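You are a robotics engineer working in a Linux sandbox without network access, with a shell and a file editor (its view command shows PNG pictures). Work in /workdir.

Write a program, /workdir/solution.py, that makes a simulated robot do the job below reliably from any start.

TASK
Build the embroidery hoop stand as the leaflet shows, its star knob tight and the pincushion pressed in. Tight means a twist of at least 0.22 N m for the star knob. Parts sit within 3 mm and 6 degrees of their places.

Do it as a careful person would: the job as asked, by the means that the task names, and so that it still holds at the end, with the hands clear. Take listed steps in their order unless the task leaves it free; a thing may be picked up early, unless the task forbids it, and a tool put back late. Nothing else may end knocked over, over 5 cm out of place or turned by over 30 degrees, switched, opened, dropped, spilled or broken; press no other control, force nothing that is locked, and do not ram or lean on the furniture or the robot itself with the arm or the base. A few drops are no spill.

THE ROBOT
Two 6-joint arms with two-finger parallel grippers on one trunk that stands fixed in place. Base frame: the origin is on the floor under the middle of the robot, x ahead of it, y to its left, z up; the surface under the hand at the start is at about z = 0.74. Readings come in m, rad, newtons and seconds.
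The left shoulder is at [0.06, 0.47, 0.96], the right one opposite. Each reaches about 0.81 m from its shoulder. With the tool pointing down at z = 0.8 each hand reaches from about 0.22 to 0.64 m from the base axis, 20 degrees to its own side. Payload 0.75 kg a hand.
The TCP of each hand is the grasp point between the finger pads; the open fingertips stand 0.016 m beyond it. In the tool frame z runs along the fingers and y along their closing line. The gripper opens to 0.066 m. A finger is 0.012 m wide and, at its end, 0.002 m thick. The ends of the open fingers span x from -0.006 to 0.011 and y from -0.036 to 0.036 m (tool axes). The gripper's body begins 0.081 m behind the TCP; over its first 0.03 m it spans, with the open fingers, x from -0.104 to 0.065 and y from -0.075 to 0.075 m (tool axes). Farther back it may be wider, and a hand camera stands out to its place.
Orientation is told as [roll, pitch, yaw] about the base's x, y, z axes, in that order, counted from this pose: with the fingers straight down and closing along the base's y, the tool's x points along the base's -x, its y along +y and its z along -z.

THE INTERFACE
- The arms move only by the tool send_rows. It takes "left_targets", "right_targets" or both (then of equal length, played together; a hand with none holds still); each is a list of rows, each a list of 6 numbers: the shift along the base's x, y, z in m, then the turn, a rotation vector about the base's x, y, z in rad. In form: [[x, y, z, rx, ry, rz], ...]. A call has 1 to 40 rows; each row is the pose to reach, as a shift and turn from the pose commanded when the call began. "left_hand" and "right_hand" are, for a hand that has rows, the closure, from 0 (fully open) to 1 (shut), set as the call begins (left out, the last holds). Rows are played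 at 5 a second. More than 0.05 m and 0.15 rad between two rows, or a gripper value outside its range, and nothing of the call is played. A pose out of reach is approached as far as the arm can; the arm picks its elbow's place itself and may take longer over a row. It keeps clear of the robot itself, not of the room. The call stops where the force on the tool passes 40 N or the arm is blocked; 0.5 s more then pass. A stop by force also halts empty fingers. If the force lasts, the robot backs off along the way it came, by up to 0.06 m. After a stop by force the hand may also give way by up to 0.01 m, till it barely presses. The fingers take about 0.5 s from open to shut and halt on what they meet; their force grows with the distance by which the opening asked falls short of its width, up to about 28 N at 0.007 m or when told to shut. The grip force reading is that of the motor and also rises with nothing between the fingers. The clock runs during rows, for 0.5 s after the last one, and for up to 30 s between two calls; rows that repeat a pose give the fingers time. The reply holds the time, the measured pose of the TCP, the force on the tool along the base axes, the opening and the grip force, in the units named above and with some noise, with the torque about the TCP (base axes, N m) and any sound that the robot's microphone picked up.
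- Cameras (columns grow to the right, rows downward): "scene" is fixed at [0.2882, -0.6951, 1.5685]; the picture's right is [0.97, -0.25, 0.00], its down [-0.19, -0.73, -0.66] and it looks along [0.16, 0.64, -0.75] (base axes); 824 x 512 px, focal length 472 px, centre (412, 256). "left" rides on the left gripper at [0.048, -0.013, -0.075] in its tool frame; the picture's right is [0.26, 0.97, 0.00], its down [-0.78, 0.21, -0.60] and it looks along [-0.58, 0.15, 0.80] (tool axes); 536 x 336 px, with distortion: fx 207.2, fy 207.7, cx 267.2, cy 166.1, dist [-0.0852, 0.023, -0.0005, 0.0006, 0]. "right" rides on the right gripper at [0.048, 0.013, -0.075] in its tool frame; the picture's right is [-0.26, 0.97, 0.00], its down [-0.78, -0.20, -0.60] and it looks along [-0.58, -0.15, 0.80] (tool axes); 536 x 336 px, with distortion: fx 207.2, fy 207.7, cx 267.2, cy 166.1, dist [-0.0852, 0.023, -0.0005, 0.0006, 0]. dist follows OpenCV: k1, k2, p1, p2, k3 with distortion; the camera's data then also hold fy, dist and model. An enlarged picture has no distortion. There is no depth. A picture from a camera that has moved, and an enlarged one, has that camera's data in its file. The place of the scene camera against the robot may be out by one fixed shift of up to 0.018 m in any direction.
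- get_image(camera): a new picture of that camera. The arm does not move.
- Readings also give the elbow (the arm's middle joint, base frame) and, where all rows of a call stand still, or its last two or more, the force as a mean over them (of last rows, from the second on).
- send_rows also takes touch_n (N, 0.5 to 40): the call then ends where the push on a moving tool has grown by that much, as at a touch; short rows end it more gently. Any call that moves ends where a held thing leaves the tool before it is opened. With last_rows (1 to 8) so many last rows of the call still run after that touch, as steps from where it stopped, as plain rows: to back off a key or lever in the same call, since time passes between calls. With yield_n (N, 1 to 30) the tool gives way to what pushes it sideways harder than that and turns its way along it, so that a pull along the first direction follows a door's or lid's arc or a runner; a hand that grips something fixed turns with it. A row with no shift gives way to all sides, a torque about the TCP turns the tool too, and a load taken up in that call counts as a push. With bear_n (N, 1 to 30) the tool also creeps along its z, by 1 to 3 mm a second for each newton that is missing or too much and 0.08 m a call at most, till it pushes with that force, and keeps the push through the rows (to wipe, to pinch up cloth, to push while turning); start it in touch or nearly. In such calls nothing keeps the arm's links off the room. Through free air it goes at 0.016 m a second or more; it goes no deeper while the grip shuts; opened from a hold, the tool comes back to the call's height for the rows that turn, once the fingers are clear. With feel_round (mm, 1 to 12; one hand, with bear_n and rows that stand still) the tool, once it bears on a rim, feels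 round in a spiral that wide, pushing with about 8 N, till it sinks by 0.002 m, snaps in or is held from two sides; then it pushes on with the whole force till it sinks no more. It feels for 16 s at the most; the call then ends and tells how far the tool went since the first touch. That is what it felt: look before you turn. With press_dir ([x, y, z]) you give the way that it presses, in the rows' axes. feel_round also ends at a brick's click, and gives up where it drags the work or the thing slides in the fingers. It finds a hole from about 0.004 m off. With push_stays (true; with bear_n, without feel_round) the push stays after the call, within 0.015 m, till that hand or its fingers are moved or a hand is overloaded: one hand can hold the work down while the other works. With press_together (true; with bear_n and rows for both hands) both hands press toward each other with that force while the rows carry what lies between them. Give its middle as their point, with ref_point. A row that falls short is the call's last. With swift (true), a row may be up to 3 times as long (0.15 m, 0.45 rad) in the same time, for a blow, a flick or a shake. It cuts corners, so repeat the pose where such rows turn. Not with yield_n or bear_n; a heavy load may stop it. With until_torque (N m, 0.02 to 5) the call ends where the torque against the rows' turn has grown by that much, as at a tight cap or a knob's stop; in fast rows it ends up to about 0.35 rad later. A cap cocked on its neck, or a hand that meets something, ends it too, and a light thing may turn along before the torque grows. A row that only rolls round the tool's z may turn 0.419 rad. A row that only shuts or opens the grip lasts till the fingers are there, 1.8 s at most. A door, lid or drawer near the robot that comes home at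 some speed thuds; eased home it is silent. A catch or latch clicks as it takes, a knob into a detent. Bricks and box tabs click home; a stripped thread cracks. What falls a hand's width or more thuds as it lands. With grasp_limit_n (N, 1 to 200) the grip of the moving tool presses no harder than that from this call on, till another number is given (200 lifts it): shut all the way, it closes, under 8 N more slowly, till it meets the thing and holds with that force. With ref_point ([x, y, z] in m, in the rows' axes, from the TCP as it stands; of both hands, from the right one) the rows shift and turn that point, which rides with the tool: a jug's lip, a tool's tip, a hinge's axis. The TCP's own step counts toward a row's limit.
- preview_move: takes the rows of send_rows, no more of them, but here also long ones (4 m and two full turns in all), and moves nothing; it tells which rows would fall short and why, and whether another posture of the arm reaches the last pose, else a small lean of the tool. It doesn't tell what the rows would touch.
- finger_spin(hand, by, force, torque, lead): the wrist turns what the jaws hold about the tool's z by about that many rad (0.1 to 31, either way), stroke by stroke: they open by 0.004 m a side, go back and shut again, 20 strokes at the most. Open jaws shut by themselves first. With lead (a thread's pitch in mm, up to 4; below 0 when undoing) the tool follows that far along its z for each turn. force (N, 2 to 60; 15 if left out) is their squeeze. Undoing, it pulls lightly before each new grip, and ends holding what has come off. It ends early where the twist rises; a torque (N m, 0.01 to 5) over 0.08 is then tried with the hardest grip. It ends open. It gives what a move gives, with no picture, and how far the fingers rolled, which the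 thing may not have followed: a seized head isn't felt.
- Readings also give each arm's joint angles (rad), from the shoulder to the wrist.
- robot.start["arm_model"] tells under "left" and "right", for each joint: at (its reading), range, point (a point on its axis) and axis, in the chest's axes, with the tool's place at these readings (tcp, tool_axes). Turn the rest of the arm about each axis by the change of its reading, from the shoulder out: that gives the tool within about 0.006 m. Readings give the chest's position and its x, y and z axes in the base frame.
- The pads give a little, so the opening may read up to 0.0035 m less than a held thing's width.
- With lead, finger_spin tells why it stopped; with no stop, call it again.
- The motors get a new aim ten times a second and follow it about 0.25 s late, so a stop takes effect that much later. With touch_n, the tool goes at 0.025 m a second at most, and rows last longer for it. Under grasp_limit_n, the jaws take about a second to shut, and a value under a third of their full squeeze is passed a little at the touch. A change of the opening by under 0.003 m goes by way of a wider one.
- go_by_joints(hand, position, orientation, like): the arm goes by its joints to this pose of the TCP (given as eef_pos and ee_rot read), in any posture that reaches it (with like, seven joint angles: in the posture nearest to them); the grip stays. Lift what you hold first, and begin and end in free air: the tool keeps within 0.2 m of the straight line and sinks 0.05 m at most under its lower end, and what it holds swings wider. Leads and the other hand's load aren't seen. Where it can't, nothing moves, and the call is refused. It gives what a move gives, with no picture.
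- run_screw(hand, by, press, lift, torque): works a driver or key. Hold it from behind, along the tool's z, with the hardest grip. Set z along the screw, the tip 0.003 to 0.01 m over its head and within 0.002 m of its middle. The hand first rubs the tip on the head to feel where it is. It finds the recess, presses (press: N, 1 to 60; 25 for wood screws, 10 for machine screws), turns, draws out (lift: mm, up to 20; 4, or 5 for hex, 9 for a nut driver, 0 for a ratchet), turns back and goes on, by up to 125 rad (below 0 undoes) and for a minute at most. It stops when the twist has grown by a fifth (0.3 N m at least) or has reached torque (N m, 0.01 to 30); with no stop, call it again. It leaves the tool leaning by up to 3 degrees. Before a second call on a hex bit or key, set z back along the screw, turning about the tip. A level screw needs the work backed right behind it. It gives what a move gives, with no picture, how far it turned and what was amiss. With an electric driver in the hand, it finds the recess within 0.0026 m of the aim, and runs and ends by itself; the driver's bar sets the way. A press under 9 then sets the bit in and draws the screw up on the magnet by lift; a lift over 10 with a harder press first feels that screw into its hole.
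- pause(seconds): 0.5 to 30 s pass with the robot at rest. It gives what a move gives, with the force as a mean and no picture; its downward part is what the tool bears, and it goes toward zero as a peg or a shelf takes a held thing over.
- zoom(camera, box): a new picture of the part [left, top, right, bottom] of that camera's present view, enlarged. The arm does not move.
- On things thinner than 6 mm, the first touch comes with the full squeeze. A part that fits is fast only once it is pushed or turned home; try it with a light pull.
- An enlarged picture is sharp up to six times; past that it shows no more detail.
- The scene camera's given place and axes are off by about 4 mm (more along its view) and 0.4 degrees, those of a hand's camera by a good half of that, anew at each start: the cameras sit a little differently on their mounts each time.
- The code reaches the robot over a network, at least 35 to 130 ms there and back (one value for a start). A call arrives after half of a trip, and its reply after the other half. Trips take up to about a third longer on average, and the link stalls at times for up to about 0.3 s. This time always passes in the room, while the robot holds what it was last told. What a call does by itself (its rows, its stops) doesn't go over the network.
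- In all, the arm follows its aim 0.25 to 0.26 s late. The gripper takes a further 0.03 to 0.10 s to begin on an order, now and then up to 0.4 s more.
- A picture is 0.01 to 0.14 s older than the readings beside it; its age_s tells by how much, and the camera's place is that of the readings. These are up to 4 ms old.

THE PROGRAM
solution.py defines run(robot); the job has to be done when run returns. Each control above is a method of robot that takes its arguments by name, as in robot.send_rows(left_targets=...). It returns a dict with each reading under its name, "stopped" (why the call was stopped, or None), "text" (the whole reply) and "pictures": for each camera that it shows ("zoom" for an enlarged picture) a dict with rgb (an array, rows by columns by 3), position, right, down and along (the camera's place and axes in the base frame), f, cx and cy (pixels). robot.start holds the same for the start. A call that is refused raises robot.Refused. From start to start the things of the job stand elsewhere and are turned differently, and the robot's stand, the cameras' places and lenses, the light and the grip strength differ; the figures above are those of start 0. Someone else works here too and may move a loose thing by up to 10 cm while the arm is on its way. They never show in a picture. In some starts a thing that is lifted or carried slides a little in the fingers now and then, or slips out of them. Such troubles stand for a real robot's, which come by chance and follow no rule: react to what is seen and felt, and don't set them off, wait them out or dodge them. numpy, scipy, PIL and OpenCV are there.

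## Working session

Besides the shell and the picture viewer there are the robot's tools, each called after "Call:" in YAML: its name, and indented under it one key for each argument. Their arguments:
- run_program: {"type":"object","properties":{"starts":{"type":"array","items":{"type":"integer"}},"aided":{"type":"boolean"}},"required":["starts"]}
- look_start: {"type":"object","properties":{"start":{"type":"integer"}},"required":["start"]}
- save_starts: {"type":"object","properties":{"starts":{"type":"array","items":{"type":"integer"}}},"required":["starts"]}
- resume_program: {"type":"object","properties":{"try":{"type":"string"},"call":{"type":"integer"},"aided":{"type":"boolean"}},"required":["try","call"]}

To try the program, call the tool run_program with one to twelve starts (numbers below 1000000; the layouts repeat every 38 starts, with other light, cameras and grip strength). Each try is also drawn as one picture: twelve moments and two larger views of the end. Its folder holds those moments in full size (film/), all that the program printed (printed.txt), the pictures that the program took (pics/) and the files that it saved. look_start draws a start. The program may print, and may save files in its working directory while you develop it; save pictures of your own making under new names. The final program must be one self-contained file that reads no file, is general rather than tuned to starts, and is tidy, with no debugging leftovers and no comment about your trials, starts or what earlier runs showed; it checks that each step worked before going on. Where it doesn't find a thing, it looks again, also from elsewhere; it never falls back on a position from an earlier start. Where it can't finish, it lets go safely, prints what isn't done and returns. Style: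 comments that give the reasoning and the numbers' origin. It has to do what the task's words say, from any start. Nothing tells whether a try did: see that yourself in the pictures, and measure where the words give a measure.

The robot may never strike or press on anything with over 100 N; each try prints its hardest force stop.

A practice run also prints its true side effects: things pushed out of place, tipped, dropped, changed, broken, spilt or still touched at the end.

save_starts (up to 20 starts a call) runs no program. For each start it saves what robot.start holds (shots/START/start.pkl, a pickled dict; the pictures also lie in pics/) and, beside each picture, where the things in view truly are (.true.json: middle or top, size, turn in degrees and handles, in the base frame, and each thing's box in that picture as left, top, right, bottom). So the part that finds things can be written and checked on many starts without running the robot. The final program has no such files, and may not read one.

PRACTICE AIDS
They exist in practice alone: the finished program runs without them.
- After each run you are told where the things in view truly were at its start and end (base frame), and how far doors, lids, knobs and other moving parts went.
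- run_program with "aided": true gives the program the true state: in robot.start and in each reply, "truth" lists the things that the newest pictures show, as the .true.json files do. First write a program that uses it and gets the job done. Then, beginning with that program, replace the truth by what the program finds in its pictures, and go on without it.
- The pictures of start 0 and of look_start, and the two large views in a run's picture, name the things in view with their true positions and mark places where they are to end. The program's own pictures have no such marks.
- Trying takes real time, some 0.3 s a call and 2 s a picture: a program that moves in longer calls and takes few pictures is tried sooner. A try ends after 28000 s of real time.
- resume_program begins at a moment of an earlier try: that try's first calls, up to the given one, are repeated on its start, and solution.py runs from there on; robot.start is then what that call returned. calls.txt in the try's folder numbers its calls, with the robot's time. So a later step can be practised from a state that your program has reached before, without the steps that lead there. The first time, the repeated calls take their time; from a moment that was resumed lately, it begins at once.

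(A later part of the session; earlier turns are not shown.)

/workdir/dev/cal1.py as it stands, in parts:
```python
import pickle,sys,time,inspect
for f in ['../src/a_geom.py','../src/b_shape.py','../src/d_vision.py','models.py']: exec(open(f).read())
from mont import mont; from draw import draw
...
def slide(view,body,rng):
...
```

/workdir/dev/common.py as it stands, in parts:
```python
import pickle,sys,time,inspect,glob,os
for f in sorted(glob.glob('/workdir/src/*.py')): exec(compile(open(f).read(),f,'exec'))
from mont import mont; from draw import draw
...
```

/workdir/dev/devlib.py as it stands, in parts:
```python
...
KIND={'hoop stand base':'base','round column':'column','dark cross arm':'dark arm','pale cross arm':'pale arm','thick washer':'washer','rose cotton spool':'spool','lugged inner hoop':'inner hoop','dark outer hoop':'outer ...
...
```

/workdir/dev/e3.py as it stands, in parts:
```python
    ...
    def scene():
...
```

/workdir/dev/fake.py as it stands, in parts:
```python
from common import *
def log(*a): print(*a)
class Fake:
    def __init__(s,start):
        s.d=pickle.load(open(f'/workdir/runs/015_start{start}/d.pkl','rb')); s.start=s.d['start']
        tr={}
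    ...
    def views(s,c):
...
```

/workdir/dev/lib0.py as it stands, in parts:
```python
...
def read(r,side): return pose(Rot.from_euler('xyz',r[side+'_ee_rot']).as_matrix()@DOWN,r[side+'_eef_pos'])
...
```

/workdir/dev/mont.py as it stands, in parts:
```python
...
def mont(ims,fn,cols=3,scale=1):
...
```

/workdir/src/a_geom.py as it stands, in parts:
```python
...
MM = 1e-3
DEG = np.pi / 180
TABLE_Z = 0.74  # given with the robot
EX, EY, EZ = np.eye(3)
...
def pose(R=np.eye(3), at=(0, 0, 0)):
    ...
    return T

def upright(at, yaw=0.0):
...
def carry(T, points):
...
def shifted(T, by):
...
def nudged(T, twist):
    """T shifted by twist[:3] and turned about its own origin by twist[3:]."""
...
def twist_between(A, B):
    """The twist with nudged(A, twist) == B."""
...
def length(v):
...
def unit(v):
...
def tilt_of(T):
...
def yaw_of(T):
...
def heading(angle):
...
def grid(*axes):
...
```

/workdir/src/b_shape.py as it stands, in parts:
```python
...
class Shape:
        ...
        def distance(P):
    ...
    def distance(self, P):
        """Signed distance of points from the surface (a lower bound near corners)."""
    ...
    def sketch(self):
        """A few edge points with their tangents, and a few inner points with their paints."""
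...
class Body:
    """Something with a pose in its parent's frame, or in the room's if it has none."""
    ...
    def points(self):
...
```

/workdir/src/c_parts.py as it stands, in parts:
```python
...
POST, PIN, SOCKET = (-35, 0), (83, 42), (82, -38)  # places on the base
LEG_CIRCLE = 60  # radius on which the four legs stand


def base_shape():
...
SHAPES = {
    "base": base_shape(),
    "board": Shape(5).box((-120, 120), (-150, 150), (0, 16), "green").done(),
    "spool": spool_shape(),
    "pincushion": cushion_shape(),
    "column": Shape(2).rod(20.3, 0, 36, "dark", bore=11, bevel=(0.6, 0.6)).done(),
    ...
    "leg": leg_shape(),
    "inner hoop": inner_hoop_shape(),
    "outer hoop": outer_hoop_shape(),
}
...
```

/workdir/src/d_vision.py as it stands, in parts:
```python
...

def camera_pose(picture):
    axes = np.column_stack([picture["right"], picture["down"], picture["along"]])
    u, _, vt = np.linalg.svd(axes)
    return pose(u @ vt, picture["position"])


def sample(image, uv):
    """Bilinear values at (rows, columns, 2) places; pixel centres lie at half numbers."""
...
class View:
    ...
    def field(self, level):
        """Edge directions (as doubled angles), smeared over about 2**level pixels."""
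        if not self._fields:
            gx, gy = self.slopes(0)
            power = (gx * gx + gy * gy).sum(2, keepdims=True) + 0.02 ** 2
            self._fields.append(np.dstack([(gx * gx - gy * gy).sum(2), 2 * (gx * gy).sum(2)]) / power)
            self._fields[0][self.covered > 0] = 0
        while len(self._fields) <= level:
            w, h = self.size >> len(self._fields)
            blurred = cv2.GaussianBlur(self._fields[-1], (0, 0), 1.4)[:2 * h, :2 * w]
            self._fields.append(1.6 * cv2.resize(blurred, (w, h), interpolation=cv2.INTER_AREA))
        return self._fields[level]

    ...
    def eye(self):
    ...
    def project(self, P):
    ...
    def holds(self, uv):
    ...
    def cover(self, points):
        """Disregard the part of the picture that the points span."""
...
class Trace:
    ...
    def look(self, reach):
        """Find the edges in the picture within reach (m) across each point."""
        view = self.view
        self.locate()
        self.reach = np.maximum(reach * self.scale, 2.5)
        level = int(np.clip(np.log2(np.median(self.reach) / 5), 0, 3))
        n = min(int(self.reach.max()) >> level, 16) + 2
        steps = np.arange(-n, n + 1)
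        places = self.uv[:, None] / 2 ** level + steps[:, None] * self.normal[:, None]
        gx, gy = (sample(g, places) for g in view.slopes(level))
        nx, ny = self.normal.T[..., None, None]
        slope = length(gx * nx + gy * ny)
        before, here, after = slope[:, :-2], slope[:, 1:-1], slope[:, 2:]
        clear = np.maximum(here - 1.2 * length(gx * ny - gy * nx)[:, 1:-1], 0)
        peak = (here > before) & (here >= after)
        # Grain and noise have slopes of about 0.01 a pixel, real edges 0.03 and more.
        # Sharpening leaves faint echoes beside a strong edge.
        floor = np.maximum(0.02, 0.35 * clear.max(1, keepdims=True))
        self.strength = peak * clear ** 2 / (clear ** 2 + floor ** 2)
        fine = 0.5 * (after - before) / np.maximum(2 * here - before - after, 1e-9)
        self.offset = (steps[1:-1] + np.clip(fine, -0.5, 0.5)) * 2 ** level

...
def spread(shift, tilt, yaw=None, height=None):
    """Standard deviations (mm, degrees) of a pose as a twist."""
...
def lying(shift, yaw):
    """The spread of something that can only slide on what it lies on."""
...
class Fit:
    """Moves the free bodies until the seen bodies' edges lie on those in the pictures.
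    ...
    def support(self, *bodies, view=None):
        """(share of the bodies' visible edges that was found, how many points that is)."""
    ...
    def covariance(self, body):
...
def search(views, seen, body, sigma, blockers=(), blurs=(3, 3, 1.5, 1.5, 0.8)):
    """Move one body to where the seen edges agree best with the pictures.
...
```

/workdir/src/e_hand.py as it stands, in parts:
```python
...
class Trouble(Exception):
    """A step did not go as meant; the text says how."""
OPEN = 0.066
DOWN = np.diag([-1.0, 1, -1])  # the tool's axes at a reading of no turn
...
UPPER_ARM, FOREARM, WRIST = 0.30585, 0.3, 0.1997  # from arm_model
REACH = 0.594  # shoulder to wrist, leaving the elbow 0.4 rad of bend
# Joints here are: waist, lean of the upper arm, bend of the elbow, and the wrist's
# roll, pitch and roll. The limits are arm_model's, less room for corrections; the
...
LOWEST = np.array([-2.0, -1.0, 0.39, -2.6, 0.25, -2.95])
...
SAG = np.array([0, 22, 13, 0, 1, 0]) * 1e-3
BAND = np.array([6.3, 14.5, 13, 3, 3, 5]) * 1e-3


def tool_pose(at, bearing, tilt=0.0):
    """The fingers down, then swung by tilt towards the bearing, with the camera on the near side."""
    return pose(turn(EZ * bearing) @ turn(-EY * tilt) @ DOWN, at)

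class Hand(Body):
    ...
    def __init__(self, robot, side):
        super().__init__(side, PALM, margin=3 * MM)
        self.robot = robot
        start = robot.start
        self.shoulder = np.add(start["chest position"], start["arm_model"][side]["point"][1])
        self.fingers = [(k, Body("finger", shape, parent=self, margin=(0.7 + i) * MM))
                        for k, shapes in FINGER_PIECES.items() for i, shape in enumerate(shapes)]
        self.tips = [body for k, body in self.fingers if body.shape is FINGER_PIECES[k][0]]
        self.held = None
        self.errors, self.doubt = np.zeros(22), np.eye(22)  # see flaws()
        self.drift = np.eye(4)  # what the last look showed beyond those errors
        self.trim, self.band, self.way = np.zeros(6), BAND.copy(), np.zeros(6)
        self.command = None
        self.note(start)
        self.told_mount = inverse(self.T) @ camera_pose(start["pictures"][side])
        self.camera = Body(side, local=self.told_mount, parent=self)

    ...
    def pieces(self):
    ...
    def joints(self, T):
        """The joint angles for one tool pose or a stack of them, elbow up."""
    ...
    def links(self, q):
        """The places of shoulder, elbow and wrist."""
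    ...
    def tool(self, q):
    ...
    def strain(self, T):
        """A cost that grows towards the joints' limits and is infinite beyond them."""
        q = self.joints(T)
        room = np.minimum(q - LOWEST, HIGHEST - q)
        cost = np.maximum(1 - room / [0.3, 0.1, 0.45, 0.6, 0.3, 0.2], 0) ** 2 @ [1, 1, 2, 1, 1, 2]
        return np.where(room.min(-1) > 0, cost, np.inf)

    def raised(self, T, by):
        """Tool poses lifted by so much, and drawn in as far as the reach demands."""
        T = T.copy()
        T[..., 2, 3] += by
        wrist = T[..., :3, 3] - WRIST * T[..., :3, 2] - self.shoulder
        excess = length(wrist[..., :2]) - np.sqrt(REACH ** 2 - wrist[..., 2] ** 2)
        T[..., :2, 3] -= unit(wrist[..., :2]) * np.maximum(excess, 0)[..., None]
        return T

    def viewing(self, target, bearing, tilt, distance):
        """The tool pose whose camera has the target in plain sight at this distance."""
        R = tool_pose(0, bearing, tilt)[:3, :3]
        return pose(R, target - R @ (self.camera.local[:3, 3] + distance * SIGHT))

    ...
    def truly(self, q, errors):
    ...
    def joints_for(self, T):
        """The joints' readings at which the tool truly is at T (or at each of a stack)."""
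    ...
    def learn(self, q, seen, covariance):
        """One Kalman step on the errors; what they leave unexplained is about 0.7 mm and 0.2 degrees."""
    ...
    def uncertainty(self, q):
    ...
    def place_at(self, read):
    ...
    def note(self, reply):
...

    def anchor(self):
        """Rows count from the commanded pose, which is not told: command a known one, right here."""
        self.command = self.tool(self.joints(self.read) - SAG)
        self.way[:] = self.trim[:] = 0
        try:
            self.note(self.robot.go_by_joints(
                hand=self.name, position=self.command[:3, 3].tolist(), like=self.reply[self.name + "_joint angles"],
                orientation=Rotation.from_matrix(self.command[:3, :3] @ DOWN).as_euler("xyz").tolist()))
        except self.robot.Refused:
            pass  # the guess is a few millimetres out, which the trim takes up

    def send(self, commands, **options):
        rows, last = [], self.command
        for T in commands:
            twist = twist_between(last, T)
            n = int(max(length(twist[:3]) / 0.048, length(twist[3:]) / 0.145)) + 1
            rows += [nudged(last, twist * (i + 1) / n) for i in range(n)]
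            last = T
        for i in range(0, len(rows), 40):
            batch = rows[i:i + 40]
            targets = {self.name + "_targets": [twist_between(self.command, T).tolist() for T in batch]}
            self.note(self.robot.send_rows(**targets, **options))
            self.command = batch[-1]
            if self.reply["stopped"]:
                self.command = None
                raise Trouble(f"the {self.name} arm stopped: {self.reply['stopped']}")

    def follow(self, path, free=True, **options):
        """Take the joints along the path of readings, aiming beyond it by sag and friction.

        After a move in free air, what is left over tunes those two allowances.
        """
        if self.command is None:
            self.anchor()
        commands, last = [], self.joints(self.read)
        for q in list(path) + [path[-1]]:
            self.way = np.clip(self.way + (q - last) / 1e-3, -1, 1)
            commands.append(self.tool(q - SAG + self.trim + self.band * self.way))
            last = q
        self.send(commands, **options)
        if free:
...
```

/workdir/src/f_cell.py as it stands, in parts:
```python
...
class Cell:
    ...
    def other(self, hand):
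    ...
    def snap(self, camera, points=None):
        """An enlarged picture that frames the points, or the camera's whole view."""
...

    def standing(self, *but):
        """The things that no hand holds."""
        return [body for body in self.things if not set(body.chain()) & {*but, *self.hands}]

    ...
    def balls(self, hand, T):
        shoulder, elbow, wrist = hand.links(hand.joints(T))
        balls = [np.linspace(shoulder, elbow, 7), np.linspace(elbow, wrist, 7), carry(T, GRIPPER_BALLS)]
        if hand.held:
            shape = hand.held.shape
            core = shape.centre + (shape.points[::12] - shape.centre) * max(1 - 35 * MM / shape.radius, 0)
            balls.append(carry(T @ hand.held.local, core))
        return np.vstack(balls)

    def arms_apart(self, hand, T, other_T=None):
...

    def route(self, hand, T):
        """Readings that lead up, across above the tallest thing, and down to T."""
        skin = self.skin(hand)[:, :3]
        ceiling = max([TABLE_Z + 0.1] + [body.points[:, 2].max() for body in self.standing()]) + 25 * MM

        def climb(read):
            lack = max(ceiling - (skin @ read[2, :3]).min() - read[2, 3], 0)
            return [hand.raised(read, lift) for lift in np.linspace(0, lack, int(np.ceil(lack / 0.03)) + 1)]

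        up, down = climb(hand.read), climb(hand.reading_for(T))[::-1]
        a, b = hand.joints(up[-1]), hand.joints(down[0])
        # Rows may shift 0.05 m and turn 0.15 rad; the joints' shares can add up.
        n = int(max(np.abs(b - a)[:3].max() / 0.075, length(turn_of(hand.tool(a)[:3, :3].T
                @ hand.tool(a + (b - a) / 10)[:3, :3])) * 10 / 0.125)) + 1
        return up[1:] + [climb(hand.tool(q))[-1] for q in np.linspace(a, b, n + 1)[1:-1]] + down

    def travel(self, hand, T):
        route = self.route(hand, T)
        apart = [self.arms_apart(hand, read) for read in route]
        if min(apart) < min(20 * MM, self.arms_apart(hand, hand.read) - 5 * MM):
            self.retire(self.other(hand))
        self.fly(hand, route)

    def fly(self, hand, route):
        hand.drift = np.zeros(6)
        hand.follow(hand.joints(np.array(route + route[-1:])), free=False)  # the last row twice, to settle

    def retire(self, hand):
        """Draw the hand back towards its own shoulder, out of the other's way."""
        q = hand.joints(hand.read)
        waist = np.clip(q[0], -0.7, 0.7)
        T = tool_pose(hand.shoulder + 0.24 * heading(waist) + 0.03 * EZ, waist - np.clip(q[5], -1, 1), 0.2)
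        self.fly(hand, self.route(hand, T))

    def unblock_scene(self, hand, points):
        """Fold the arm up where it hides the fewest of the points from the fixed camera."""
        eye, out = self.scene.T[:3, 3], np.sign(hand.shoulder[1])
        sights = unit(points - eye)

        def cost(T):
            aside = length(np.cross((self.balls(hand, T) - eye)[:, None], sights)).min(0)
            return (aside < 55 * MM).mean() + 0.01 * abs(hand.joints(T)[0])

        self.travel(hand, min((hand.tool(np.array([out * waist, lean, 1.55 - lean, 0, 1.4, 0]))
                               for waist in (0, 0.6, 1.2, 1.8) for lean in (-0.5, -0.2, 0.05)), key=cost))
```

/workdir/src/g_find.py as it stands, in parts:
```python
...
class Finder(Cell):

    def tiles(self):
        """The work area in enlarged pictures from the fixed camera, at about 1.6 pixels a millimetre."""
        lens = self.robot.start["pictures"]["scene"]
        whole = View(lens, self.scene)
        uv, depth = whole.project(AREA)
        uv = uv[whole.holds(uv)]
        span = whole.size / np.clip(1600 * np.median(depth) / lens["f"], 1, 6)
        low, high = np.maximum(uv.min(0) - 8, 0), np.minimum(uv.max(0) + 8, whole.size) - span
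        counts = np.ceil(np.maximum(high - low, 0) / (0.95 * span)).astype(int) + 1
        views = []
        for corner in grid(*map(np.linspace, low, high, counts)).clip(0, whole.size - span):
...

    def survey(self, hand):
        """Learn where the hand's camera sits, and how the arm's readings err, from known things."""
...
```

```bash
cd /workdir && python - <<'E'
p='src/e_hand.py'; s=open(p).read()
s=s.replace("REACH = 0.594  # shoulder to wrist, leaving the elbow 0.4 rad of bend\n","")
s=s.replace('''        q = self.joints(T)
        room =''','''        q = self.joints_for(T)
        room =''')
a=s.index('        T = T.copy()\n        T[..., 2, 3] += by'); b=s.index('    def viewing(')
s=s[:a]+'''        T = T.copy()
        T[..., 2, 3] += by
        for _ in range(6):
            q = self.joints_for(T)
            excess = (UPPER_ARM + FOREARM) * (np.cos(q[..., 2] / 2) - np.cos(LOWEST[2] / 2))
            if excess.max() < 0.5 * MM:
                break
            T[..., :3, 3] -= heading(q[..., 0]) * np.maximum(excess, 0)[..., None]
        return T

'''+s[b:]
s=s.replace("self.trim, self.band, self.way = np.zeros(6), BAND.copy(), np.zeros(6)","self.trim, self.way, self.arrivals = np.zeros(6), np.zeros(6), 0  # see aim() and approach()")
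a=s.index('    def anchor(self)')
s=s[:a]+'''    def anchor(self):
        """Rows count from the commanded pose, which is not told: command a known one, right here."""
        self.way = np.zeros(6)
        self.command = self.aim(self.q)
        try:
            self.note(self.robot.go_by_joints(
                hand=self.name, position=self.command[:3, 3].tolist(), like=self.reply[self.name + "_joint angles"],
                orientation=Rotation.from_matrix(self.command[:3, :3] @ DOWN).as_euler("xyz").tolist()))
        except self.robot.Refused:
            pass  # the guess is a few millimetres out, which the trim takes up

    def aim(self, q):
        """The command that brings the joints to q, allowing for sag and for friction against their way."""
        return self.tool(q - SAG + self.trim + BAND * self.way)

    def send(self, commands, **options):
        if self.command is None:
            self.anchor()
        rows, last = [], self.command
        for T in commands:
            twist = twist_between(last, T)
            n = int(max(length(twist[:3]) / 0.048, length(twist[3:]) / 0.145)) + 1
            rows += [nudged(last, twist * (i + 1) / n) for i in range(n)]
            last = T
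        for i in range(0, len(rows), 40):
            batch = rows[i:i + 40]
            targets = {self.name + "_targets": [twist_between(self.command, T).tolist() for T in batch]}
            self.note(self.robot.send_rows(**targets, **options))
            self.command = batch[-1]
            if self.reply["stopped"]:
                self.command = None
                raise Trouble(f"the {self.name} arm stopped: {self.reply['stopped']}")

    def follow(self, path, **options):
        """Take the tool through a stack of poses; the last is held for a row, to settle."""
        commands, last = [], self.q
        for q in self.joints_for(np.array(path)):
            self.way = np.clip(self.way + (q - last) / 1e-3, -1, 1)
            commands.append(self.aim(q))
            last = q
        if last[2] < 0.1 or abs(last[5]) > 3.08:
            raise Trouble(f"the {self.name} arm does not reach there")
        self.send(commands + commands[-1:], **options)

    def line(self, T, step=15 * MM, **options):
        """Move straight to T, by step a row at most."""
        twist = twist_between(self.T, T)
        n = int(max(length(twist[:3]), 0.15 * length(twist[3:])) / step) + 1
        self.follow([nudged(self.T, twist * (i + 1) / n) for i in range(n)], **options)

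    def rise(self, by, step=10 * MM, **options):
        self.line(self.raised(self.T, by), step, **options)

    def approach(self, T, out=EZ, run_up=12 * MM, free=True, **options):
        """Come down on T from run_up along out, as exactly as the joints allow.

        Small corrections only make them stick and jump. But when each is backed
        off and then arrives from the same side, the tool lands within 0.6 mm of
        where it did before; so what it missed by in free air can be trimmed away.
        """
        run_up = max(run_up, (self.T - T)[:3, 3] @ out)
        heights = np.linspace(run_up, 0, int(run_up / (4.1 * MM)) + 2)
        path = self.joints_for(np.array([shifted(T, out * height) for height in heights]))
        travel = path[-1] - path[0]
        way = np.where(np.abs(travel) > 1.5e-3, np.sign(travel), IDLE_WAY)
        self.way = -way
        commands = [self.aim(path[0] - way * np.maximum(RUN_UP - np.abs(travel), 0))] * 2
        self.way = way
        self.send(commands + [self.aim(q) for q in (*path[1:], path[-1])], **options)
        if free:
            #D dump('approach', self.name, self.arrivals, path[-1], way, self.q - (path[-1] + self.trim + BAND * way))
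            self.trim = self.trim + np.clip(path[-1] - self.q, -0.02, 0.02) / (1.15 + min(self.arrivals, 2))
            self.arrivals += 1

    def set_jaws(self, width):
        if self.command is None:
            self.anchor()
        self.send([self.command] * 2, **self.jaws(width))

    def jaws(self, width):
        """The option that opens the jaws so far as a move begins."""
        return {self.name + "_hand": float(np.clip(1 - width / OPEN, 0, 1))}


'''
s=s.replace('''BAND = np.array([6.3, 14.5, 13, 3, 3, 5]) * 1e-3
''','''BAND = np.array([6.3, 14.5, 13, 3, 3, 5]) * 1e-3
# The least turn that gets a joint sliding properly, and the side from which one arrives that
# need not turn at all: backed off like this, their shifts of the fingertips mostly cancel.
RUN_UP = np.array([6, 8, 8, 15, 15, 15]) * 1e-3
IDLE_WAY = np.array([1, 1, 1, -1, -1, 1])
''')
open(p,'w').write(s)

p='src/f_cell.py'; s=open(p).read()
s=s.replace("hand.links(hand.joints(T))","hand.links(hand.joints(T))")
a=s.index('    def route(self'); b=s.index('    def unblock_scene')
s=s[:a]+'''    def route(self, hand, T):
        """Poses that lead up, across above the tallest thing, and down to T."""
        skin = self.skin(hand)[:, :3]
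        ceiling = max([TABLE_Z + 0.1] + [body.points[:, 2].max() for body in self.standing()]) + 22 * MM

        def climb(tool):
            lack = max(ceiling - (skin @ tool[2, :3]).min() - tool[2, 3], 0)
            return [hand.raised(tool, lift) for lift in np.linspace(0, lack, int(np.ceil(lack / 0.03)) + 1)]

        up, down = climb(hand.T), climb(T)[::-1]
        a, b = hand.joints_for(up[-1]), hand.joints_for(down[0])
        # Rows may shift 0.05 m and turn 0.15 rad; the joints' shares can add up.
        swivel = 10 * length(twist_between(hand.tool(a), hand.tool(a + (b - a) / 10))[3:])
        n = int(max(np.abs(b - a)[:3].max() / 0.09, swivel / 0.13)) + 1
        return up[1:] + [climb(hand.truly(q, hand.errors))[-1] for q in np.linspace(a, b, n + 1)[1:-1]] + down

    def travel(self, hand, T, **options):
        route = self.route(hand, T)
        if min(self.arms_apart(hand, tool) for tool in route) < min(20 * MM, self.arms_apart(hand, hand.T) - 5 * MM):
            self.retire(self.other(hand))
        self.fly(hand, route, **options)

    def fly(self, hand, route, **options):
        hand.drift, hand.arrivals = np.eye(4), 0
        hand.follow(route, **options)

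    def retire(self, hand):
        """Draw the hand back towards its own shoulder, out of the other's way."""
        waist = np.clip(hand.q[0], -0.7, 0.7)
        T = tool_pose(hand.shoulder + 0.24 * heading(waist) + 0.03 * EZ, waist - np.clip(hand.q[5], -1, 1), 0.2)
        self.fly(hand, self.route(hand, T))

'''+s[b:]
s=s.replace('''    def standing(self, *but):
''','''    def keep(self, view):
        """Make the view independent of where the arms go next."""
        for hand in self.hands:
            for piece in hand.pieces[view.camera is hand.camera:]:
                view.cover(piece.points)
            shoulder, elbow, wrist = hand.links(hand.q)
            limbs = [(shoulder - 0.2 * EZ, shoulder, 0.09), (shoulder, elbow, 0.055), (elbow, wrist, 0.045)]
            for a, b, radius in limbs if view.camera is not hand.camera else ():
                ball = radius * unit(grid(*[(-1, 0, 1)] * 3))
                view.cover(np.vstack([a + ball, b + ball]))
        if view.camera.parent:
            view.camera = Body(view.camera.name, local=view.camera.local, parent=Body("hand", local=view.camera.parent.T))
        return view

    def standing(self, *but):
''')
open(p,'w').write(s)
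E
mv src/g_find.py /tmp/g_find_old.py; mv src/h_plan.py src/i_plan.py; mv src/i_work.py src/j_work.py
cat > src/g_evidence.py <<'E'
# ---------------------------------------------------------------- searching the table

# Mean and spread of each paint in View's channels, with a green board as white and the
# brighter parts of the picture as brightness 0.
PAINTS = {
    "wood": ((-0.1, 0.25, 0.20), (0.35, 0.04, 0.05)), "green": ((0.05, 0, 0), (0.3, 0.04, 0.04)),
    "dark": ((-0.7, 0.26, 0.05), (0.35, 0.09, 0.07)), "black": ((-0.7, 0.03, -0.07), (0.35, 0.06, 0.05)),
    "red": ((-0.45, 1.1, -0.09), (0.5, 0.2, 0.07)), "rose": ((-0.4, 0.85, -0.23), (0.5, 0.2, 0.08)),
    "brass": ((-0.1, 0.28, 0.5), (0.6, 0.09, 0.12)),
}
TABLE_HUE = np.array([0.31, 0.2])
# How far from upright a thing can come to rest (degrees); the others look alike upside down.
STEEPEST = {"board": 0, "base": 0, "inner hoop": 25, "outer hoop": 25, "knob": 180, "pincushion": 180}


def paint_maps(views):
    """For each view, how like each paint its pixels are, at half size.

    Exposure differs from picture to picture and the colour cast from camera to
    camera; both are read off the work area, which is mostly bare table.
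    """
    colours = []
    for view in views:
        uv = view.project(AREA)[0]
        uv = uv[view.holds(uv)].astype(int)
        colours.append(np.vstack([view.image[uv[:, 1], uv[:, 0]], view.image[50::100, 50::200].reshape(-1, 3)]))
    for view, own in zip(views, colours):
        hues = np.vstack([c for v, c in zip(views, colours) if v.camera.name == view.camera.name])[:, 1:]
        cast = np.median(hues[np.argsort(length(hues - TABLE_HUE - 0.03))[:len(hues) // 3]], 0) - TABLE_HUE
        image = cv2.pyrDown(view.image) - np.r_[np.percentile(own[:, 0], 70), cast].astype(np.float32)
        yield [np.exp(-0.5 * (((image - mean) / width) ** 2).sum(2)) for mean, width in np.float32(list(PAINTS.values()))]


class Evidence:
    """What the views show between two corners of the table, gathered in cells above it.

    A cell holds the edge that the views see through it, as a quadratic form of
    its direction, and the paints. Only where a thing really is do the views
    agree, and any pose of a shape can be rated by looking up a few cells.
    """

    def __init__(self, views, low, high, cell=3 * MM):
        self.low, self.cell = np.r_[low, TABLE_Z], cell
        axes = [np.arange(a, b, cell) for a, b in zip(self.low, np.r_[high, TABLE_Z + 0.062])]
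        self.size = np.array([len(axis) for axis in axes])
        self.columns = grid(axes[0], axes[1], [TABLE_Z])
        self.floor = np.full(len(self.columns), TABLE_Z)
        sums = np.zeros((len(self.columns), self.size[2], 7 + len(PAINTS)), np.float32)
        i, j = np.triu_indices(3)
        for view, paints in zip(views, paint_maps(views)):
            uv, depth = view.project(self.columns + 20 * MM * EZ)
            seen = np.flatnonzero((np.abs(uv / view.size - 0.5) < 0.55).all(1) & (view.f / depth > 330))
            for live in np.array_split(seen, len(seen) // 20000 + 1) if len(seen) else ():
                level = int(np.clip(np.log2(0.6 * cell * view.f / np.median(depth[live])) + 0.5, 0, 5))
                at = view.project(self.columns[live, None] + (axes[2] - TABLE_Z)[:, None] * EZ)[0]
                R, slant = view.camera.T[:3, :3], (uv[live] - view.c) / view.f
                a, b = ((R[:, k] - slant[:, k:k + 1] * R[:, 2]).astype(np.float32) for k in (0, 1))
                norm = np.where(i == j, -2, -4).astype(np.float32) / (a * a + b * b).sum(1, keepdims=True)
                forms = np.stack([a[:, i] * a[:, j] - b[:, i] * b[:, j], a[:, i] * b[:, j] + b[:, i] * a[:, j]], 1)
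                layers = [sample(view.field(level), at / 2 ** level) @ (forms * norm[:, None])]
                layers += [sample(paint, at / 2) for paint in paints] + [np.ones(at.shape[:2], np.float32)]
                sums[live] += np.dstack(layers) * view.holds(at)[..., None]
        sums = (sums[..., :-1] / (sums[..., -1:] + 0.7)).reshape(-1, 6 + len(PAINTS))
        self.edges, self.paints = sums[:, :6].copy(), np.c_[sums[:, 6:], 0 * sums[:, 0]]

    def index(self, P):
        cells = np.clip((P - self.low) / self.cell + 0.5, 0, self.size - 1).astype(np.int32)
        return (cells[..., 0] * self.size[1] + cells[..., 1]) * self.size[2] + cells[..., 2]

    def explain(self, body):
        """Take out what a known thing accounts for; a slab becomes a floor for others."""
        around = grid(*[(-self.cell, 0, self.cell)] * 3)
        edges = carry(body.T, np.vstack([body.shape.sharp[:, :3], body.shape.points]))
        self.edges[self.index(edges[:, None] + around)] = 0
        if body.name in SLABS:
            top = body.T[2, 3] + SLABS[body.name] * MM
            self.floor[body.distance(self.columns + (top - TABLE_Z - 8 * MM) * EZ) < -3 * MM] = top
        else:
            self.paints[self.index(body.points[:, None] + 2 * around)] = 0

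    def rate(self, shape, R, xy, lines):
        """The merits and heights of the shape, turned by each R and let down at each xy."""
        _, inside, paints = shape.sketch
        turned = R.swapaxes(1, 2)
        P = lines[:, :3] @ turned + np.c_[xy, np.zeros(len(xy))][:, None]
        height = (self.floor[self.index(P) // self.size[2]] - P[..., 2]).max(1) + shape.low[2]
        P[..., 2] += height[:, None]
        along = (lines[:, 3:6] @ turned).astype(np.float32)
        i, j = np.triu_indices(3)
        edge = np.einsum("npk,npk->np", self.edges[self.index(P)], along[..., i] * along[..., j])
        kinds = [list(PAINTS).index(paint) if paint in PAINTS else -1 for paint in paints]
        paint = self.paints[self.index(inside @ turned + np.c_[xy, height][:, None]), kinds]
        return np.clip(edge, -0.05, 0.4).mean(1) * np.sqrt(0.02 + paint.mean(1)), height

    def guesses(self, name, count):
        """The likeliest poses of the named thing, best first and unlike each other."""
        shape, steepest = SHAPES[name], STEEPEST.get(name, 90) * DEG
        lines, rng = shape.sketch[0], np.random.default_rng(0)
        tilts = np.minimum(np.r_[np.zeros(1500), rng.uniform(0, steepest, 3000), [np.pi / 2] * 500], steepest)
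        spins = rng.uniform(0, 2 * np.pi, (2, len(tilts)))
        turns = Rotation.from_euler("ZXZ", np.c_[spins[0], tilts, spins[1]]).as_matrix()
        turns = turns[(np.ptp(turns[:, 2] @ lines[:, :3].T, axis=1) < 0.055) | (steepest == 0)]  # else it would fall
        # Each try puts some edge point of the shape over a cell that holds an edge and some of its paint.
        paint = self.paints[:, list(PAINTS).index(max(shape.sketch[2], key=shape.sketch[2].count))]
        lure = ((self.edges ** 2).sum(1) * (paint + 0.01)).reshape(len(self.columns), -1).max(1).astype(float) + 1e-9
        R = turns[rng.integers(len(turns), size=40000)]
        xy = self.columns[rng.choice(len(lure), len(R), p=lure / lure.sum()), :2] \
            - np.einsum("nij,nj->ni", R[:, :2], lines[rng.integers(len(lines), size=len(R)), :3])
        merit = np.concatenate([self.rate(shape, R[k:k + 2000], xy[k:k + 2000], lines)[0] for k in range(0, len(R), 2000)])
        # The best then climb by random steps, in the end rated by all their edges.
        for keep, step in ((1500, 6), (500, 5), (200, 4), (200, 2.5), (60, 2), (60, 1)):
            best = np.argsort(-merit)[:keep]
            R, xy = R[best], xy[best]
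            lines = lines if keep > 100 else np.vstack([lines, shape.sharp[::2, :6]])
            merit = self.rate(shape, R, xy, lines)[0]
            for k in range(16):
                swivel = rng.normal(size=(keep, 3)) * [steepest > 0, steepest > 0, 1] * 0.6 * step * MM / shape.radius
                new_R = Rotation.from_rotvec(swivel).as_matrix() @ R
                new_xy = xy + rng.normal(size=(keep, 2)) * 0.6 * step * MM + ((R - new_R) @ shape.centre)[:, :2]
                if k % 4 == 0:
                    spin = np.pi if k == 0 else rng.uniform(0, 2 * np.pi, (keep, 1))
                    new_R, new_xy = R @ Rotation.from_rotvec(spin * EZ).as_matrix(), xy
                new = self.rate(shape, new_R, new_xy, lines)[0]
                better = new > merit
                R[better], xy[better], merit[better] = new_R[better], new_xy[better], new[better]
            merit = merit * self._novelty(xy + (R @ shape.centre)[:, :2], merit)
        found = []
        for k, height in zip(np.argsort(-merit), self.rate(shape, R, xy, lines)[1][np.argsort(-merit)]):
            body = Body(name, shape, pose(R[k], np.r_[xy[k], height]))
            #D body.merit = merit[k]
            if len(found) < count and all(other.distance(body.points).max() > 6 * MM for other in found):
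                found.append(body)
        return found

    @staticmethod
    def _novelty(places, merit):
        """Marks down tries that have many better ones at the same place, so that other places stay in the race."""
        ahead = ((length(places[:, None] - places) < 15 * MM) & (merit > merit[:, None])).sum(1)
        return 1 / (1 + 3 * ahead / len(merit))


E
cat > src/h_find.py <<'E'
# ---------------------------------------------------------------- finding things

AREA = grid(np.linspace(0.22, 0.76, 12), np.linspace(-0.6, 0.6, 25), [TABLE_Z + 0.02])  # what the hands can reach
# The kit, the easiest to find first.
KIT = ["board", "board", "base", "outer hoop", "inner hoop", "pincushion", "spool", "column", "dark arm", "knob",
       "leg", "leg", "leg", "leg", "pale arm", "washer"]
# Views of the work area for each hand: x, y towards its own side, bearing towards the
# middle, tilt, distance. They work every joint, so that the arm's errors can be told apart.
SURVEY = [(0.50, 0.25, 0, -5, 0.36), (0.48, 0.22, -110, -20, 0.29), (0.55, 0.30, -40, 15, 0.32),
          (0.38, 0.36, 0, -10, 0.30), (0.36, 0.10, 20, -10, 0.30), (0.52, 0.04, 40, 20, 0.33),
          (0.58, 0.18, 80, 10, 0.31), (0.50, 0.32, 120, -15, 0.29)]


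class Finder(Cell):
    pass


E
python - <<'E'
p='/workdir/src/c_parts.py'; s=open(p).read()
s=s.replace('''LEG_CIRCLE = 60  # radius on which the four legs stand
''','''LEG_CIRCLE = 60  # radius on which the four legs stand
SLABS = {"board": 16, "base": 24}  # what other things can lie on, and how high
''')
open(p,'w').write(s)
p='/workdir/dev/common.py'; s=open(p).read()
s=s.replace("exec(compile(open(f).read(),f,'exec'))","exec(compile(open(f).read().replace('#D ',''),f,'exec'))")
s+='''def log(*a): print(*a)
def show(*a): pass
def dump(*a): pass
'''
open(p,'w').write(s)
p='/workdir/dev/devlib.py'; s=open(p).read()
s+='''def dump(*a):
    with open('dump.pkl','ab') as f: pickle.dump(a,f)
'''
open(p,'w').write(s)
E
cd dev && cat > t.py <<'E'
from fake import *
def err(b,r):
    ts=[t for t in r.truth if KIND[t['name']]==b.name]; return min(length((b.centre-t['centre'])[:2]) for t in ts)/MM
for s in map(int,sys.argv[1:]):
    r=Fake(s); c=Finder(r); tiles,hv=r.views(c); tiles=[c.keep(v) for v in tiles]
    t0=time.time(); ev=Evidence(tiles,AREA.min(0)[:2],AREA.max(0)[:2],5*MM); t1=time.time()
    print(s,'t %.1f'%(t1-t0))
    for n in KIT[:5]:
        g=ev.guesses(n,4); print('  ',n,' '.join('%.3f/%d'%(b.merit,err(b,r)) for b in g),'t %.1f'%(time.time()-t1)); t1=time.time(); ev.explain(g[0])
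E
OMP_NUM_THREADS=1 python t.py 0 14 3
```

```text
0 t 0.6
   board 0.262/17 0.199/23 0.172/21 0.163/32 t 0.8
   board 0.234/28 0.200/20 0.161/39 0.152/31 t 0.8
   base 0.176/10 0.172/22 0.152/57 0.138/41 t 0.9
   outer hoop 0.253/19 0.240/31 0.228/25 0.218/23 t 0.8
   inner hoop 0.218/15 0.183/17 0.175/15 0.160/60 t 0.9
14 t 0.5
   board 0.128/53 0.122/11 0.115/55 0.099/91 t 0.8
   board 0.129/35 0.120/12 0.113/42 0.112/16 t 0.7
   base 0.118/41 0.104/23 0.102/26 0.101/43 t 0.8
   outer hoop 0.251/37 0.238/39 0.216/37 0.206/42 t 0.8
   inner hoop 0.196/29 0.169/21 0.139/9 0.135/5 t 0.8
3 t 0.7
   board 0.217/3 0.216/3 0.206/7 0.153/32 t 0.8
   board 0.218/13 0.216/2 0.159/46 0.156/35 t 0.8
   base 0.164/3 0.103/156 0.100/64 0.095/55 t 0.9
   outer hoop 0.204/20 0.183/24 0.172/18 0.165/20 t 0.8
   inner hoop 0.253/12 0.226/12 0.215/12 0.202/6 t 0.8
```

```bash
cd /workdir && python - <<'E'
p='src/h_find.py'; s=open(p).read()
old=open('/tmp/g_find_old.py').read()
tiles=old[old.index('    def tiles(self)'):old.index('    def survey(')]
s=s[:s.index('    pass\n')]+'\n'+tiles+'''    def sighting(self, hand, T):
        self.travel(hand, T, **hand.jaws(OPEN))
        return self.snap(hand.camera), hand.q

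    def survey(self, hand):
        side = np.sign(hand.shoulder[1])
        return [self.sighting(hand, hand.viewing(np.array([x, side * y, TABLE_Z]), -side * bearing * DEG, tilt * DEG, far))
                for x, y, bearing, tilt, far in SURVEY]

    def seat_camera(self, hand, views):
        """Find how the hand's camera sits on its mount, from the fingertips in its pictures."""
        search(views[:3], hand.tips, hand.camera, spread(2.5, 0.2), hand.pieces, (2, 1, 0.5))
        fit = Fit(views, hand.tips, {hand.camera: spread(2.5, 0.1)}, hand.pieces, (1.5, 0.8, 0.5), {hand.camera: hand.told_mount})
        #D log('mount', twist_between(hand.told_mount, hand.camera.local) / spread(1, 1), np.array(fit.support(*hand.tips)))

    def orient(self, hand, sightings):
        """Find where each picture was taken from by the known things in it, and learn the arm's errors from that."""
        now, marks, views = hand.q, self.standing(), []
        for view, q in sightings:
            hand.place_at(hand.tool(q))
            self.keep(view)
        hand.place_at(hand.tool(now))
        # A clear match is taken first; what it teaches narrows the search in the other pictures.
        for least in (0.65, 0.45):
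            for view, q in sightings:
                if view not in views:
                    stance, doubt = view.camera.parent, hand.uncertainty(q)
                    stance.local = hand.truly(q, hand.errors)
                    search([view], marks, stance, doubt, marks, (12, 6, 6, 3, 3, 1.5))
                    fit = Fit([view], marks, {stance: 3 * doubt}, marks)
                    share, found = fit.support(*marks)
                    #D log('   orient', hand.name, '%.2f %d' % (share, found), twist_between(hand.truly(q, hand.errors), stance.T) / spread(1, 1), doubt / spread(1, 1))
                    if share > least and found > 25:
                        hand.learn(q, stance.T, fit.covariance(stance))
                        views.append(view)
        return views

    def freedom(self, body, shift=3):
        """The spread of a loose thing's pose: one that lies flat can only slide."""
        yaw = shift * MM / body.shape.radius / DEG
        return lying(shift, yaw) if tilt_of(body.T) < 0.5 * DEG else spread(shift, yaw)

    def settle(self, body):
        """Lay a thing that is within 2.5 mm of lying flat exactly on what is under it."""
        x, y, z = body.T[:3, 3]
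        floor = min((TABLE_Z + height * MM for height in (0, *SLABS.values())), key=lambda floor: abs(floor - z))
        if body.name in SLABS or max(abs(z - floor), tilt_of(body.T) * body.shape.high[1]) < 2.5 * MM:
            body.local = upright((x, y, TABLE_Z if body.name in SLABS else floor), yaw_of(body.T))

    def recognise(self, name, views, evidence, sigma=None):
        """The named thing at the best of the evidence's guesses that the pictures bear out, or None."""
        best, most = None, 0.45
        for body in evidence.guesses(name, 4):
            worth = [view.holds(view.project(body.points)[0]).mean() * view.f / length(view.eye - body.centre)
                     for view in views]
            seeing = [views[i] for i in np.argsort(worth)[-8:] if worth[i] > 0]
            doubt = spread(3, 3 * MM / body.shape.radius / DEG) if sigma is None else sigma
            search(seeing, [body], body, doubt, self.things, (3, 1.5, 0.8))
            share, found = Fit(seeing, [body], {body: doubt}, self.things, (2.5, 1.2, 0.6)).support(body)
            #D log('      guess', name, '%.3f %.2f %d' % (body.merit, share, found), body.centre / MM, 'tilt %.0f' % (tilt_of(body.T) / DEG))
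            if share > most and found > 15:
                best, most = body, share
        return best

    def adjust(self, views, reaches=(2.5, 1.2, 0.6)):
        """Fit all loose things and all cameras to each other."""
        things = self.standing()
        free = {view.camera.parent or view.camera: spread(3, 0.4) for view in views}
        free |= {body: self.freedom(body) for body in things if body.parent is None}
        return Fit(views, things, free, things, reaches)

    def find_slabs(self, tiles):
        """The boards and the base, whose known sizes also tell the fixed camera's true height."""
        evidence = Evidence(tiles, AREA.min(0)[:2], AREA.max(0)[:2], cell=5 * MM)
        for name in KIT[:3]:
            body = self.recognise(name, tiles, evidence, spread(10, 0.5, 2))
            if body:
                self.things.append(body)
                sight = body.centre - self.scene.T[:3, 3]
                evidence.explain(Body(name, body.shape, shifted(body.T, sight * (TABLE_Z - body.T[2, 3]) / sight[2])))
        self.scene.local = shifted(self.scene.T, EZ * np.median([TABLE_Z - body.T[2, 3] for body in self.things]))
        for body in self.things:
            self.settle(body)
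        self.adjust(tiles, (6, 3, 1.5, 0.8))

    def find_parts(self, views):
        evidence = Evidence(views, AREA.min(0)[:2], AREA.max(0)[:2])
        missing = list(KIT)
        for body in self.things:
            evidence.explain(body)
            missing.remove(body.name)
        for name in missing:
            body = self.recognise(name, views, evidence)
            if body:
                self.settle(body)
                self.things.append(body)
                evidence.explain(body)


'''
open(p,'w').write(s)
E
cd dev && cat > t.py <<'E'
from fake import *
V='-v' in sys.argv
if not V: log=lambda *a:None
def near(b,r): return min([t for t in r.truth if KIND[t['name']]==b.name],key=lambda t:length((b.centre-t['centre'])[:2]))
for s in [int(a) for a in sys.argv[1:] if a!='-v']:
    r=Fake(s); c=Finder(r); tiles,hv=r.views(c); tiles=[c.keep(v) for v in tiles]; t0=time.time()
    c.find_slabs(tiles); views=list(tiles); t1=time.time()
    for h in c.hands:
        c.seat_camera(h,[v for v,_ in hv[h]]); views+=c.orient(h,[(v,h.joints(T)) for v,T in hv[h]])
    t2=time.time(); c.adjust(views); c.find_parts(views); t3=time.time(); F=c.adjust(views)
    E=np.array([b.centre-near(b,r)['centre'] for b in c.things]); m=np.median(E,0)*[1,1,0]
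    print('START',s,len(c.things),'views',len(views)-len(tiles),'shift',m/MM,np.diff([t0,t1,t2,t3,time.time()]))
    print('   ','; '.join('%s %.2f'%(b.name,F.support(b)[0])+(' ERR %s tilt %.0f/%d'%(((e-m)/MM).round(),tilt_of(b.T)/DEG,near(b,r)['tilt']))*bool(length(e-m)>3*MM or abs(tilt_of(b.T)/DEG-near(b,r)['tilt'])>2) for b,e in zip(c.things,E)))
E
OMP_NUM_THREADS=1 python t.py 14 -v
```

```text
      guess board 0.128 0.41 229 [ 535.1  -203.73  743.65] tilt 1
      guess board 0.122 0.81 320 [ 484.36 -237.93  749.78] tilt 0
      guess board 0.115 0.58 286 [ 551.29 -226.02  736.11] tilt 2
      guess board 0.099 0.39 237 [ 586.08 -194.25  733.36] tilt 1
      guess board 0.118 0.81 316 [ 479.08 -242.86  755.23] tilt 0
      guess board 0.118 0.52 262 [ 489.53 -231.51  779.01] tilt 0
      guess board 0.115 0.68 266 [ 537.22 -238.77  750.24] tilt 2
      guess board 0.110 0.60 212 [ 519.56 -203.72  743.08] tilt 1
      guess base 0.115 0.80 406 [546.25  22.76 778.96] tilt 0
      guess base 0.113 0.80 406 [546.42  22.98 778.76] tilt 0
      guess base 0.100 0.39 242 [584.57  25.82 782.17] tilt 2
      guess base 0.093 0.19 122 [591.95  48.35 782.3 ] tilt 1
mount [-0.2  -4.71  3.43  0.06  0.01 -0.04] [  0.83 287.15]
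   orient left 0.28 45 [-88.51 -55.17  46.48  -1.92 -13.96   3.22] [19.16 21.86 23.77  2.72  3.7   3.02]
   orient left 0.19 12 [-11.4  -16.61  40.26  -6.27  -8.55   3.58] [20.74 21.35 23.95  2.48  3.77  3.08]
   orient left 0.00 0 [-58.28 -38.6  -78.78   7.32   2.39  -6.79] [19.83 22.26 24.1   3.    3.42  3.06]
   orient left 0.27 9 [ 27.17 -46.42 -24.05  -0.34  -2.53  -0.1 ] [19.83 19.83 18.82  2.4   3.81  3.07]
   orient left 0.67 63 [-4.39  8.2   3.71  4.   -1.95  0.33] [21.37 20.46 23.93  3.34  3.17  3.02]
   orient left 0.74 149 [ 0.38 -0.09 -3.29 -0.32 -0.03 -1.03] [3.77 3.71 3.74 0.89 0.77 0.75]
   orient left 0.66 68 [  2.01  -4.65 -13.03  -0.19  -1.33  -0.49] [4.19 4.73 3.48 0.89 0.93 0.42]
   orient left 0.69 80 [ 5.63 -7.86 -1.13  0.99  0.27 -1.05] [3.09 3.97 2.42 0.62 0.7  0.51]
   orient left 0.81 37 [ 2.47 -1.09  2.12  0.24 -0.35  0.21] [2.5  2.25 1.8  0.46 0.49 0.38]
   orient left 0.00 0 [0. 0. 0. 0. 0. 0.] [2.59 2.63 2.01 0.53 0.54 0.41]
   orient left 0.00 0 [0. 0. 0. 0. 0. 0.] [2.14 1.94 1.69 0.5  0.47 0.42]
   orient left 0.89 2 [-0.04 -0.04  0.68 -0.08  0.17 -0.07] [2.71 1.74 2.49 0.42 0.52 0.38]
mount [-0.33 -0.77  2.12 -0.05 -0.01  0.09] [  0.82 287.64]
   orient right 0.80 167 [-7.87  7.14  1.19  2.29  2.76  1.34] [19.18 21.83 23.75  2.73  3.69  3.02]
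   orient right 0.78 128 [ 1.07  0.88  0.07  0.2   0.65 -0.11] [7.05 6.76 2.83 1.42 1.5  0.58]
   orient right 0.78 111 [ 0.96 -1.47  0.26 -0.15  0.29 -0.31] [2.35 2.34 1.62 0.61 0.62 0.53]
   orient right 0.84 179 [-1.34 -0.88 -1.95  0.52 -0.1  -0.1 ] [2.79 2.16 1.85 0.46 0.51 0.38]
   orient right 0.81 244 [ 1.09  0.89  0.53  0.04  0.09 -0.15] [2.39 2.38 1.69 0.47 0.43 0.37]
   orient right 0.71 164 [ 0.34  0.67 -0.75 -0.08 -0.15 -0.07] [1.93 2.07 1.54 0.53 0.5  0.38]
   orient right 0.76 143 [-0.69 -0.75 -0.37 -0.09 -0.02  0.01] [1.58 1.92 2.08 0.44 0.47 0.37]
   orient right 0.83 197 [-0.08  0.61  0.1   0.   -0.03  0.04] [1.56 1.62 1.27 0.43 0.43 0.38]
      guess outer hoop 0.283 0.80 1092 [ 566.04 -225.35  763.18] tilt 0
      guess outer hoop 0.196 0.54 772 [ 557.8  -243.13  770.69] tilt 0
      guess outer hoop 0.193 0.82 1122 [ 566.39 -225.42  763.19] tilt 0
      guess outer hoop 0.139 0.80 1092 [ 565.4  -225.29  763.19] tilt 0
      guess inner hoop 0.200 0.57 694 [605.88 392.92 762.48] tilt 1
      guess inner hoop 0.190 0.57 694 [605.94 393.03 762.39] tilt 1
      guess inner hoop 0.152 0.47 574 [606.67 394.1  761.87] tilt 3
      guess inner hoop 0.126 0.38 498 [599.41 380.46 763.54] tilt 8
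      guess pincushion 0.172 0.56 27 [ 301.05 -191.31  761.95] tilt 26
      guess pincushion 0.112 0.30 76 [548.06 170.38 751.52] tilt 129
      guess pincushion 0.105 0.34 70 [ 718.2  -187.4   757.95] tilt 50
      guess pincushion 0.103 0.28 69 [547.48 171.44 753.86] tilt 113
      guess spool 0.142 0.72 183 [ 360.44 -284.33  776.06] tilt 0
      guess spool 0.123 0.72 184 [ 360.36 -284.37  776.05] tilt 0
      guess column 0.156 0.34 82 [371.35 -77.34 764.29] tilt 39
      guess column 0.138 0.66 96 [346.    81.38 758.7 ] tilt 1
      guess column 0.134 0.29 53 [459.4  184.23 757.63] tilt 96
      guess column 0.133 0.27 42 [370.82 167.41 763.08] tilt 79
      guess dark arm 0.196 0.50 205 [403.39 170.38 756.27] tilt 24
      guess dark arm 0.185 0.50 205 [403.22 172.22 754.27] tilt 17
      guess dark arm 0.154 0.50 206 [403.23 172.19 754.29] tilt 17
      guess dark arm 0.153 0.51 92 [598.96 502.25 818.68] tilt 90
      guess knob 0.239 0.52 112 [368.27 -71.51 756.43] tilt 132
      guess knob 0.205 0.58 99 [367.03 -67.31 751.93] tilt 43
      guess knob 0.065 0.68 122 [367.5  -68.68 750.1 ] tilt 1
      guess knob 0.059 0.49 110 [367.54 -68.32 751.53] tilt 159
      guess leg 0.166 0.28 60 [563.97 150.43 745.07] tilt 79
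      guess leg 0.086 0.37 53 [471.48 -61.14 762.31] tilt 95
      guess leg 0.079 0.31 63 [568.34 152.14 744.24] tilt 89
      guess leg 0.073 0.35 61 [633.24 176.97 742.37] tilt 89
      guess leg 0.166 0.28 60 [563.97 150.43 745.07] tilt 79
      guess leg 0.086 0.37 53 [471.48 -61.14 762.31] tilt 95
      guess leg 0.079 0.31 63 [568.34 152.14 744.24] tilt 89
      guess leg 0.073 0.35 61 [633.24 176.97 742.37] tilt 89
      guess leg 0.166 0.28 60 [563.97 150.43 745.07] tilt 79
      guess leg 0.086 0.37 53 [471.48 -61.14 762.31] tilt 95
      guess leg 0.079 0.31 63 [568.34 152.14 744.24] tilt 89
      guess leg 0.073 0.35 61 [633.24 176.97 742.37] tilt 89
      guess leg 0.166 0.28 60 [563.97 150.43 745.07] tilt 79
      guess leg 0.086 0.37 53 [471.48 -61.14 762.31] tilt 95
      guess leg 0.079 0.31 63 [568.34 152.14 744.24] tilt 89
      guess leg 0.073 0.35 61 [633.24 176.97 742.37] tilt 89
      guess pale arm 0.197 0.69 301 [601.66 178.46 756.52] tilt 46
      guess pale arm 0.182 0.69 300 [602.19 179.25 755.81] tilt 45
      guess pale arm 0.158 0.69 300 [601.84 178.77 756.22] tilt 45
      guess pale arm 0.138 0.24 138 [490.93  19.59 787.12] tilt 15
      guess washer 0.265 0.56 36 [ 575.1  -552.75  751.94] tilt 50
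      guess washer 0.252 0.59 35 [ 575.38 -562.19  751.81] tilt 52
      guess washer 0.224 0.51 33 [ 574.52 -531.09  754.27] tilt 56
      guess washer 0.202 0.67 36 [ 576.19 -583.91  748.78] tilt 53
START 14 12 views 13 shift [-7.12  9.73  0.  ] [ 3.98  1.21 19.32  0.79]
    board 0.84 ERR [ 0.  0. -7.] tilt 0/0; board 0.84 ERR [ 0.  0. -7.] tilt 0/0; base 0.73; outer hoop 0.81; inner hoop 0.67; pincushion 0.58 ERR [-1. -1.  1.] tilt 28/0; spool 0.72; column 0.71; dark arm 0.44 ERR [194. 332.  63.] tilt 90/18; knob 0.70; pale arm 0.71 ERR [-2.  1.  1.] tilt 46/41; washer 0.69 ERR [ 224. -583.    6.] tilt 53/0
```

```bash
cd /workdir && python - <<'E'
p='src/d_vision.py'; s=open(p).read()
s=s.replace('''            power = (gx * gx + gy * gy).sum(2, keepdims=True) + 0.02 ** 2
            self._fields.append(np.dstack([(gx * gx - gy * gy).sum(2), 2 * (gx * gy).sum(2)]) / power)
''','''            power = (gx * gx + gy * gy).sum(2, keepdims=True)
            doubled = np.dstack([(gx * gx - gy * gy).sum(2), 2 * (gx * gy).sum(2)])
            self._fields.append(doubled * power / (power ** 2 + FAINT ** 4))
''')
s=s.replace('''        # Grain and noise have slopes of about 0.01 a pixel, real edges 0.03 and more.
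''','').replace("np.maximum(0.02, 0.35","np.maximum(FAINT, 0.35")
s=s.replace('''def camera_pose(picture):''','''FAINT = 0.02  # grain and noise have slopes of about 0.01 a pixel, real edges of 0.03 and more


def camera_pose(picture):''')
open(p,'w').write(s)
E
cd dev && cat > t2.py <<'E'
from fake import *
ims=[]
for s in (14,0,1,6,11,12):
    r=Fake(s); c=Finder(r); tiles,hv=r.views(c); tiles=[c.keep(v) for v in tiles]
    ev=Evidence(tiles,AREA.min(0)[:2],AREA.max(0)[:2],5*MM)
    e=length(ev.edges).reshape(ev.size)[::-1,::-1,3]; p=ev.paints.reshape(*ev.size,-1)[::-1,::-1,3]
    ims+=[(np.clip(m,0,1)*255).astype('uint8') for m in (np.dstack([e]*3),p[...,[0,1,2]],np.dstack([p[...,4]+p[...,5],p[...,6],p[...,3]]))]
    uv=[v.project(grid(np.linspace(.4,.6,9),[-.47,-.5],[.74]))[0] for v in tiles]; 
mont(ims,'a.png',6,1.1)
E
python t2.py
```

```text
(no output)
```

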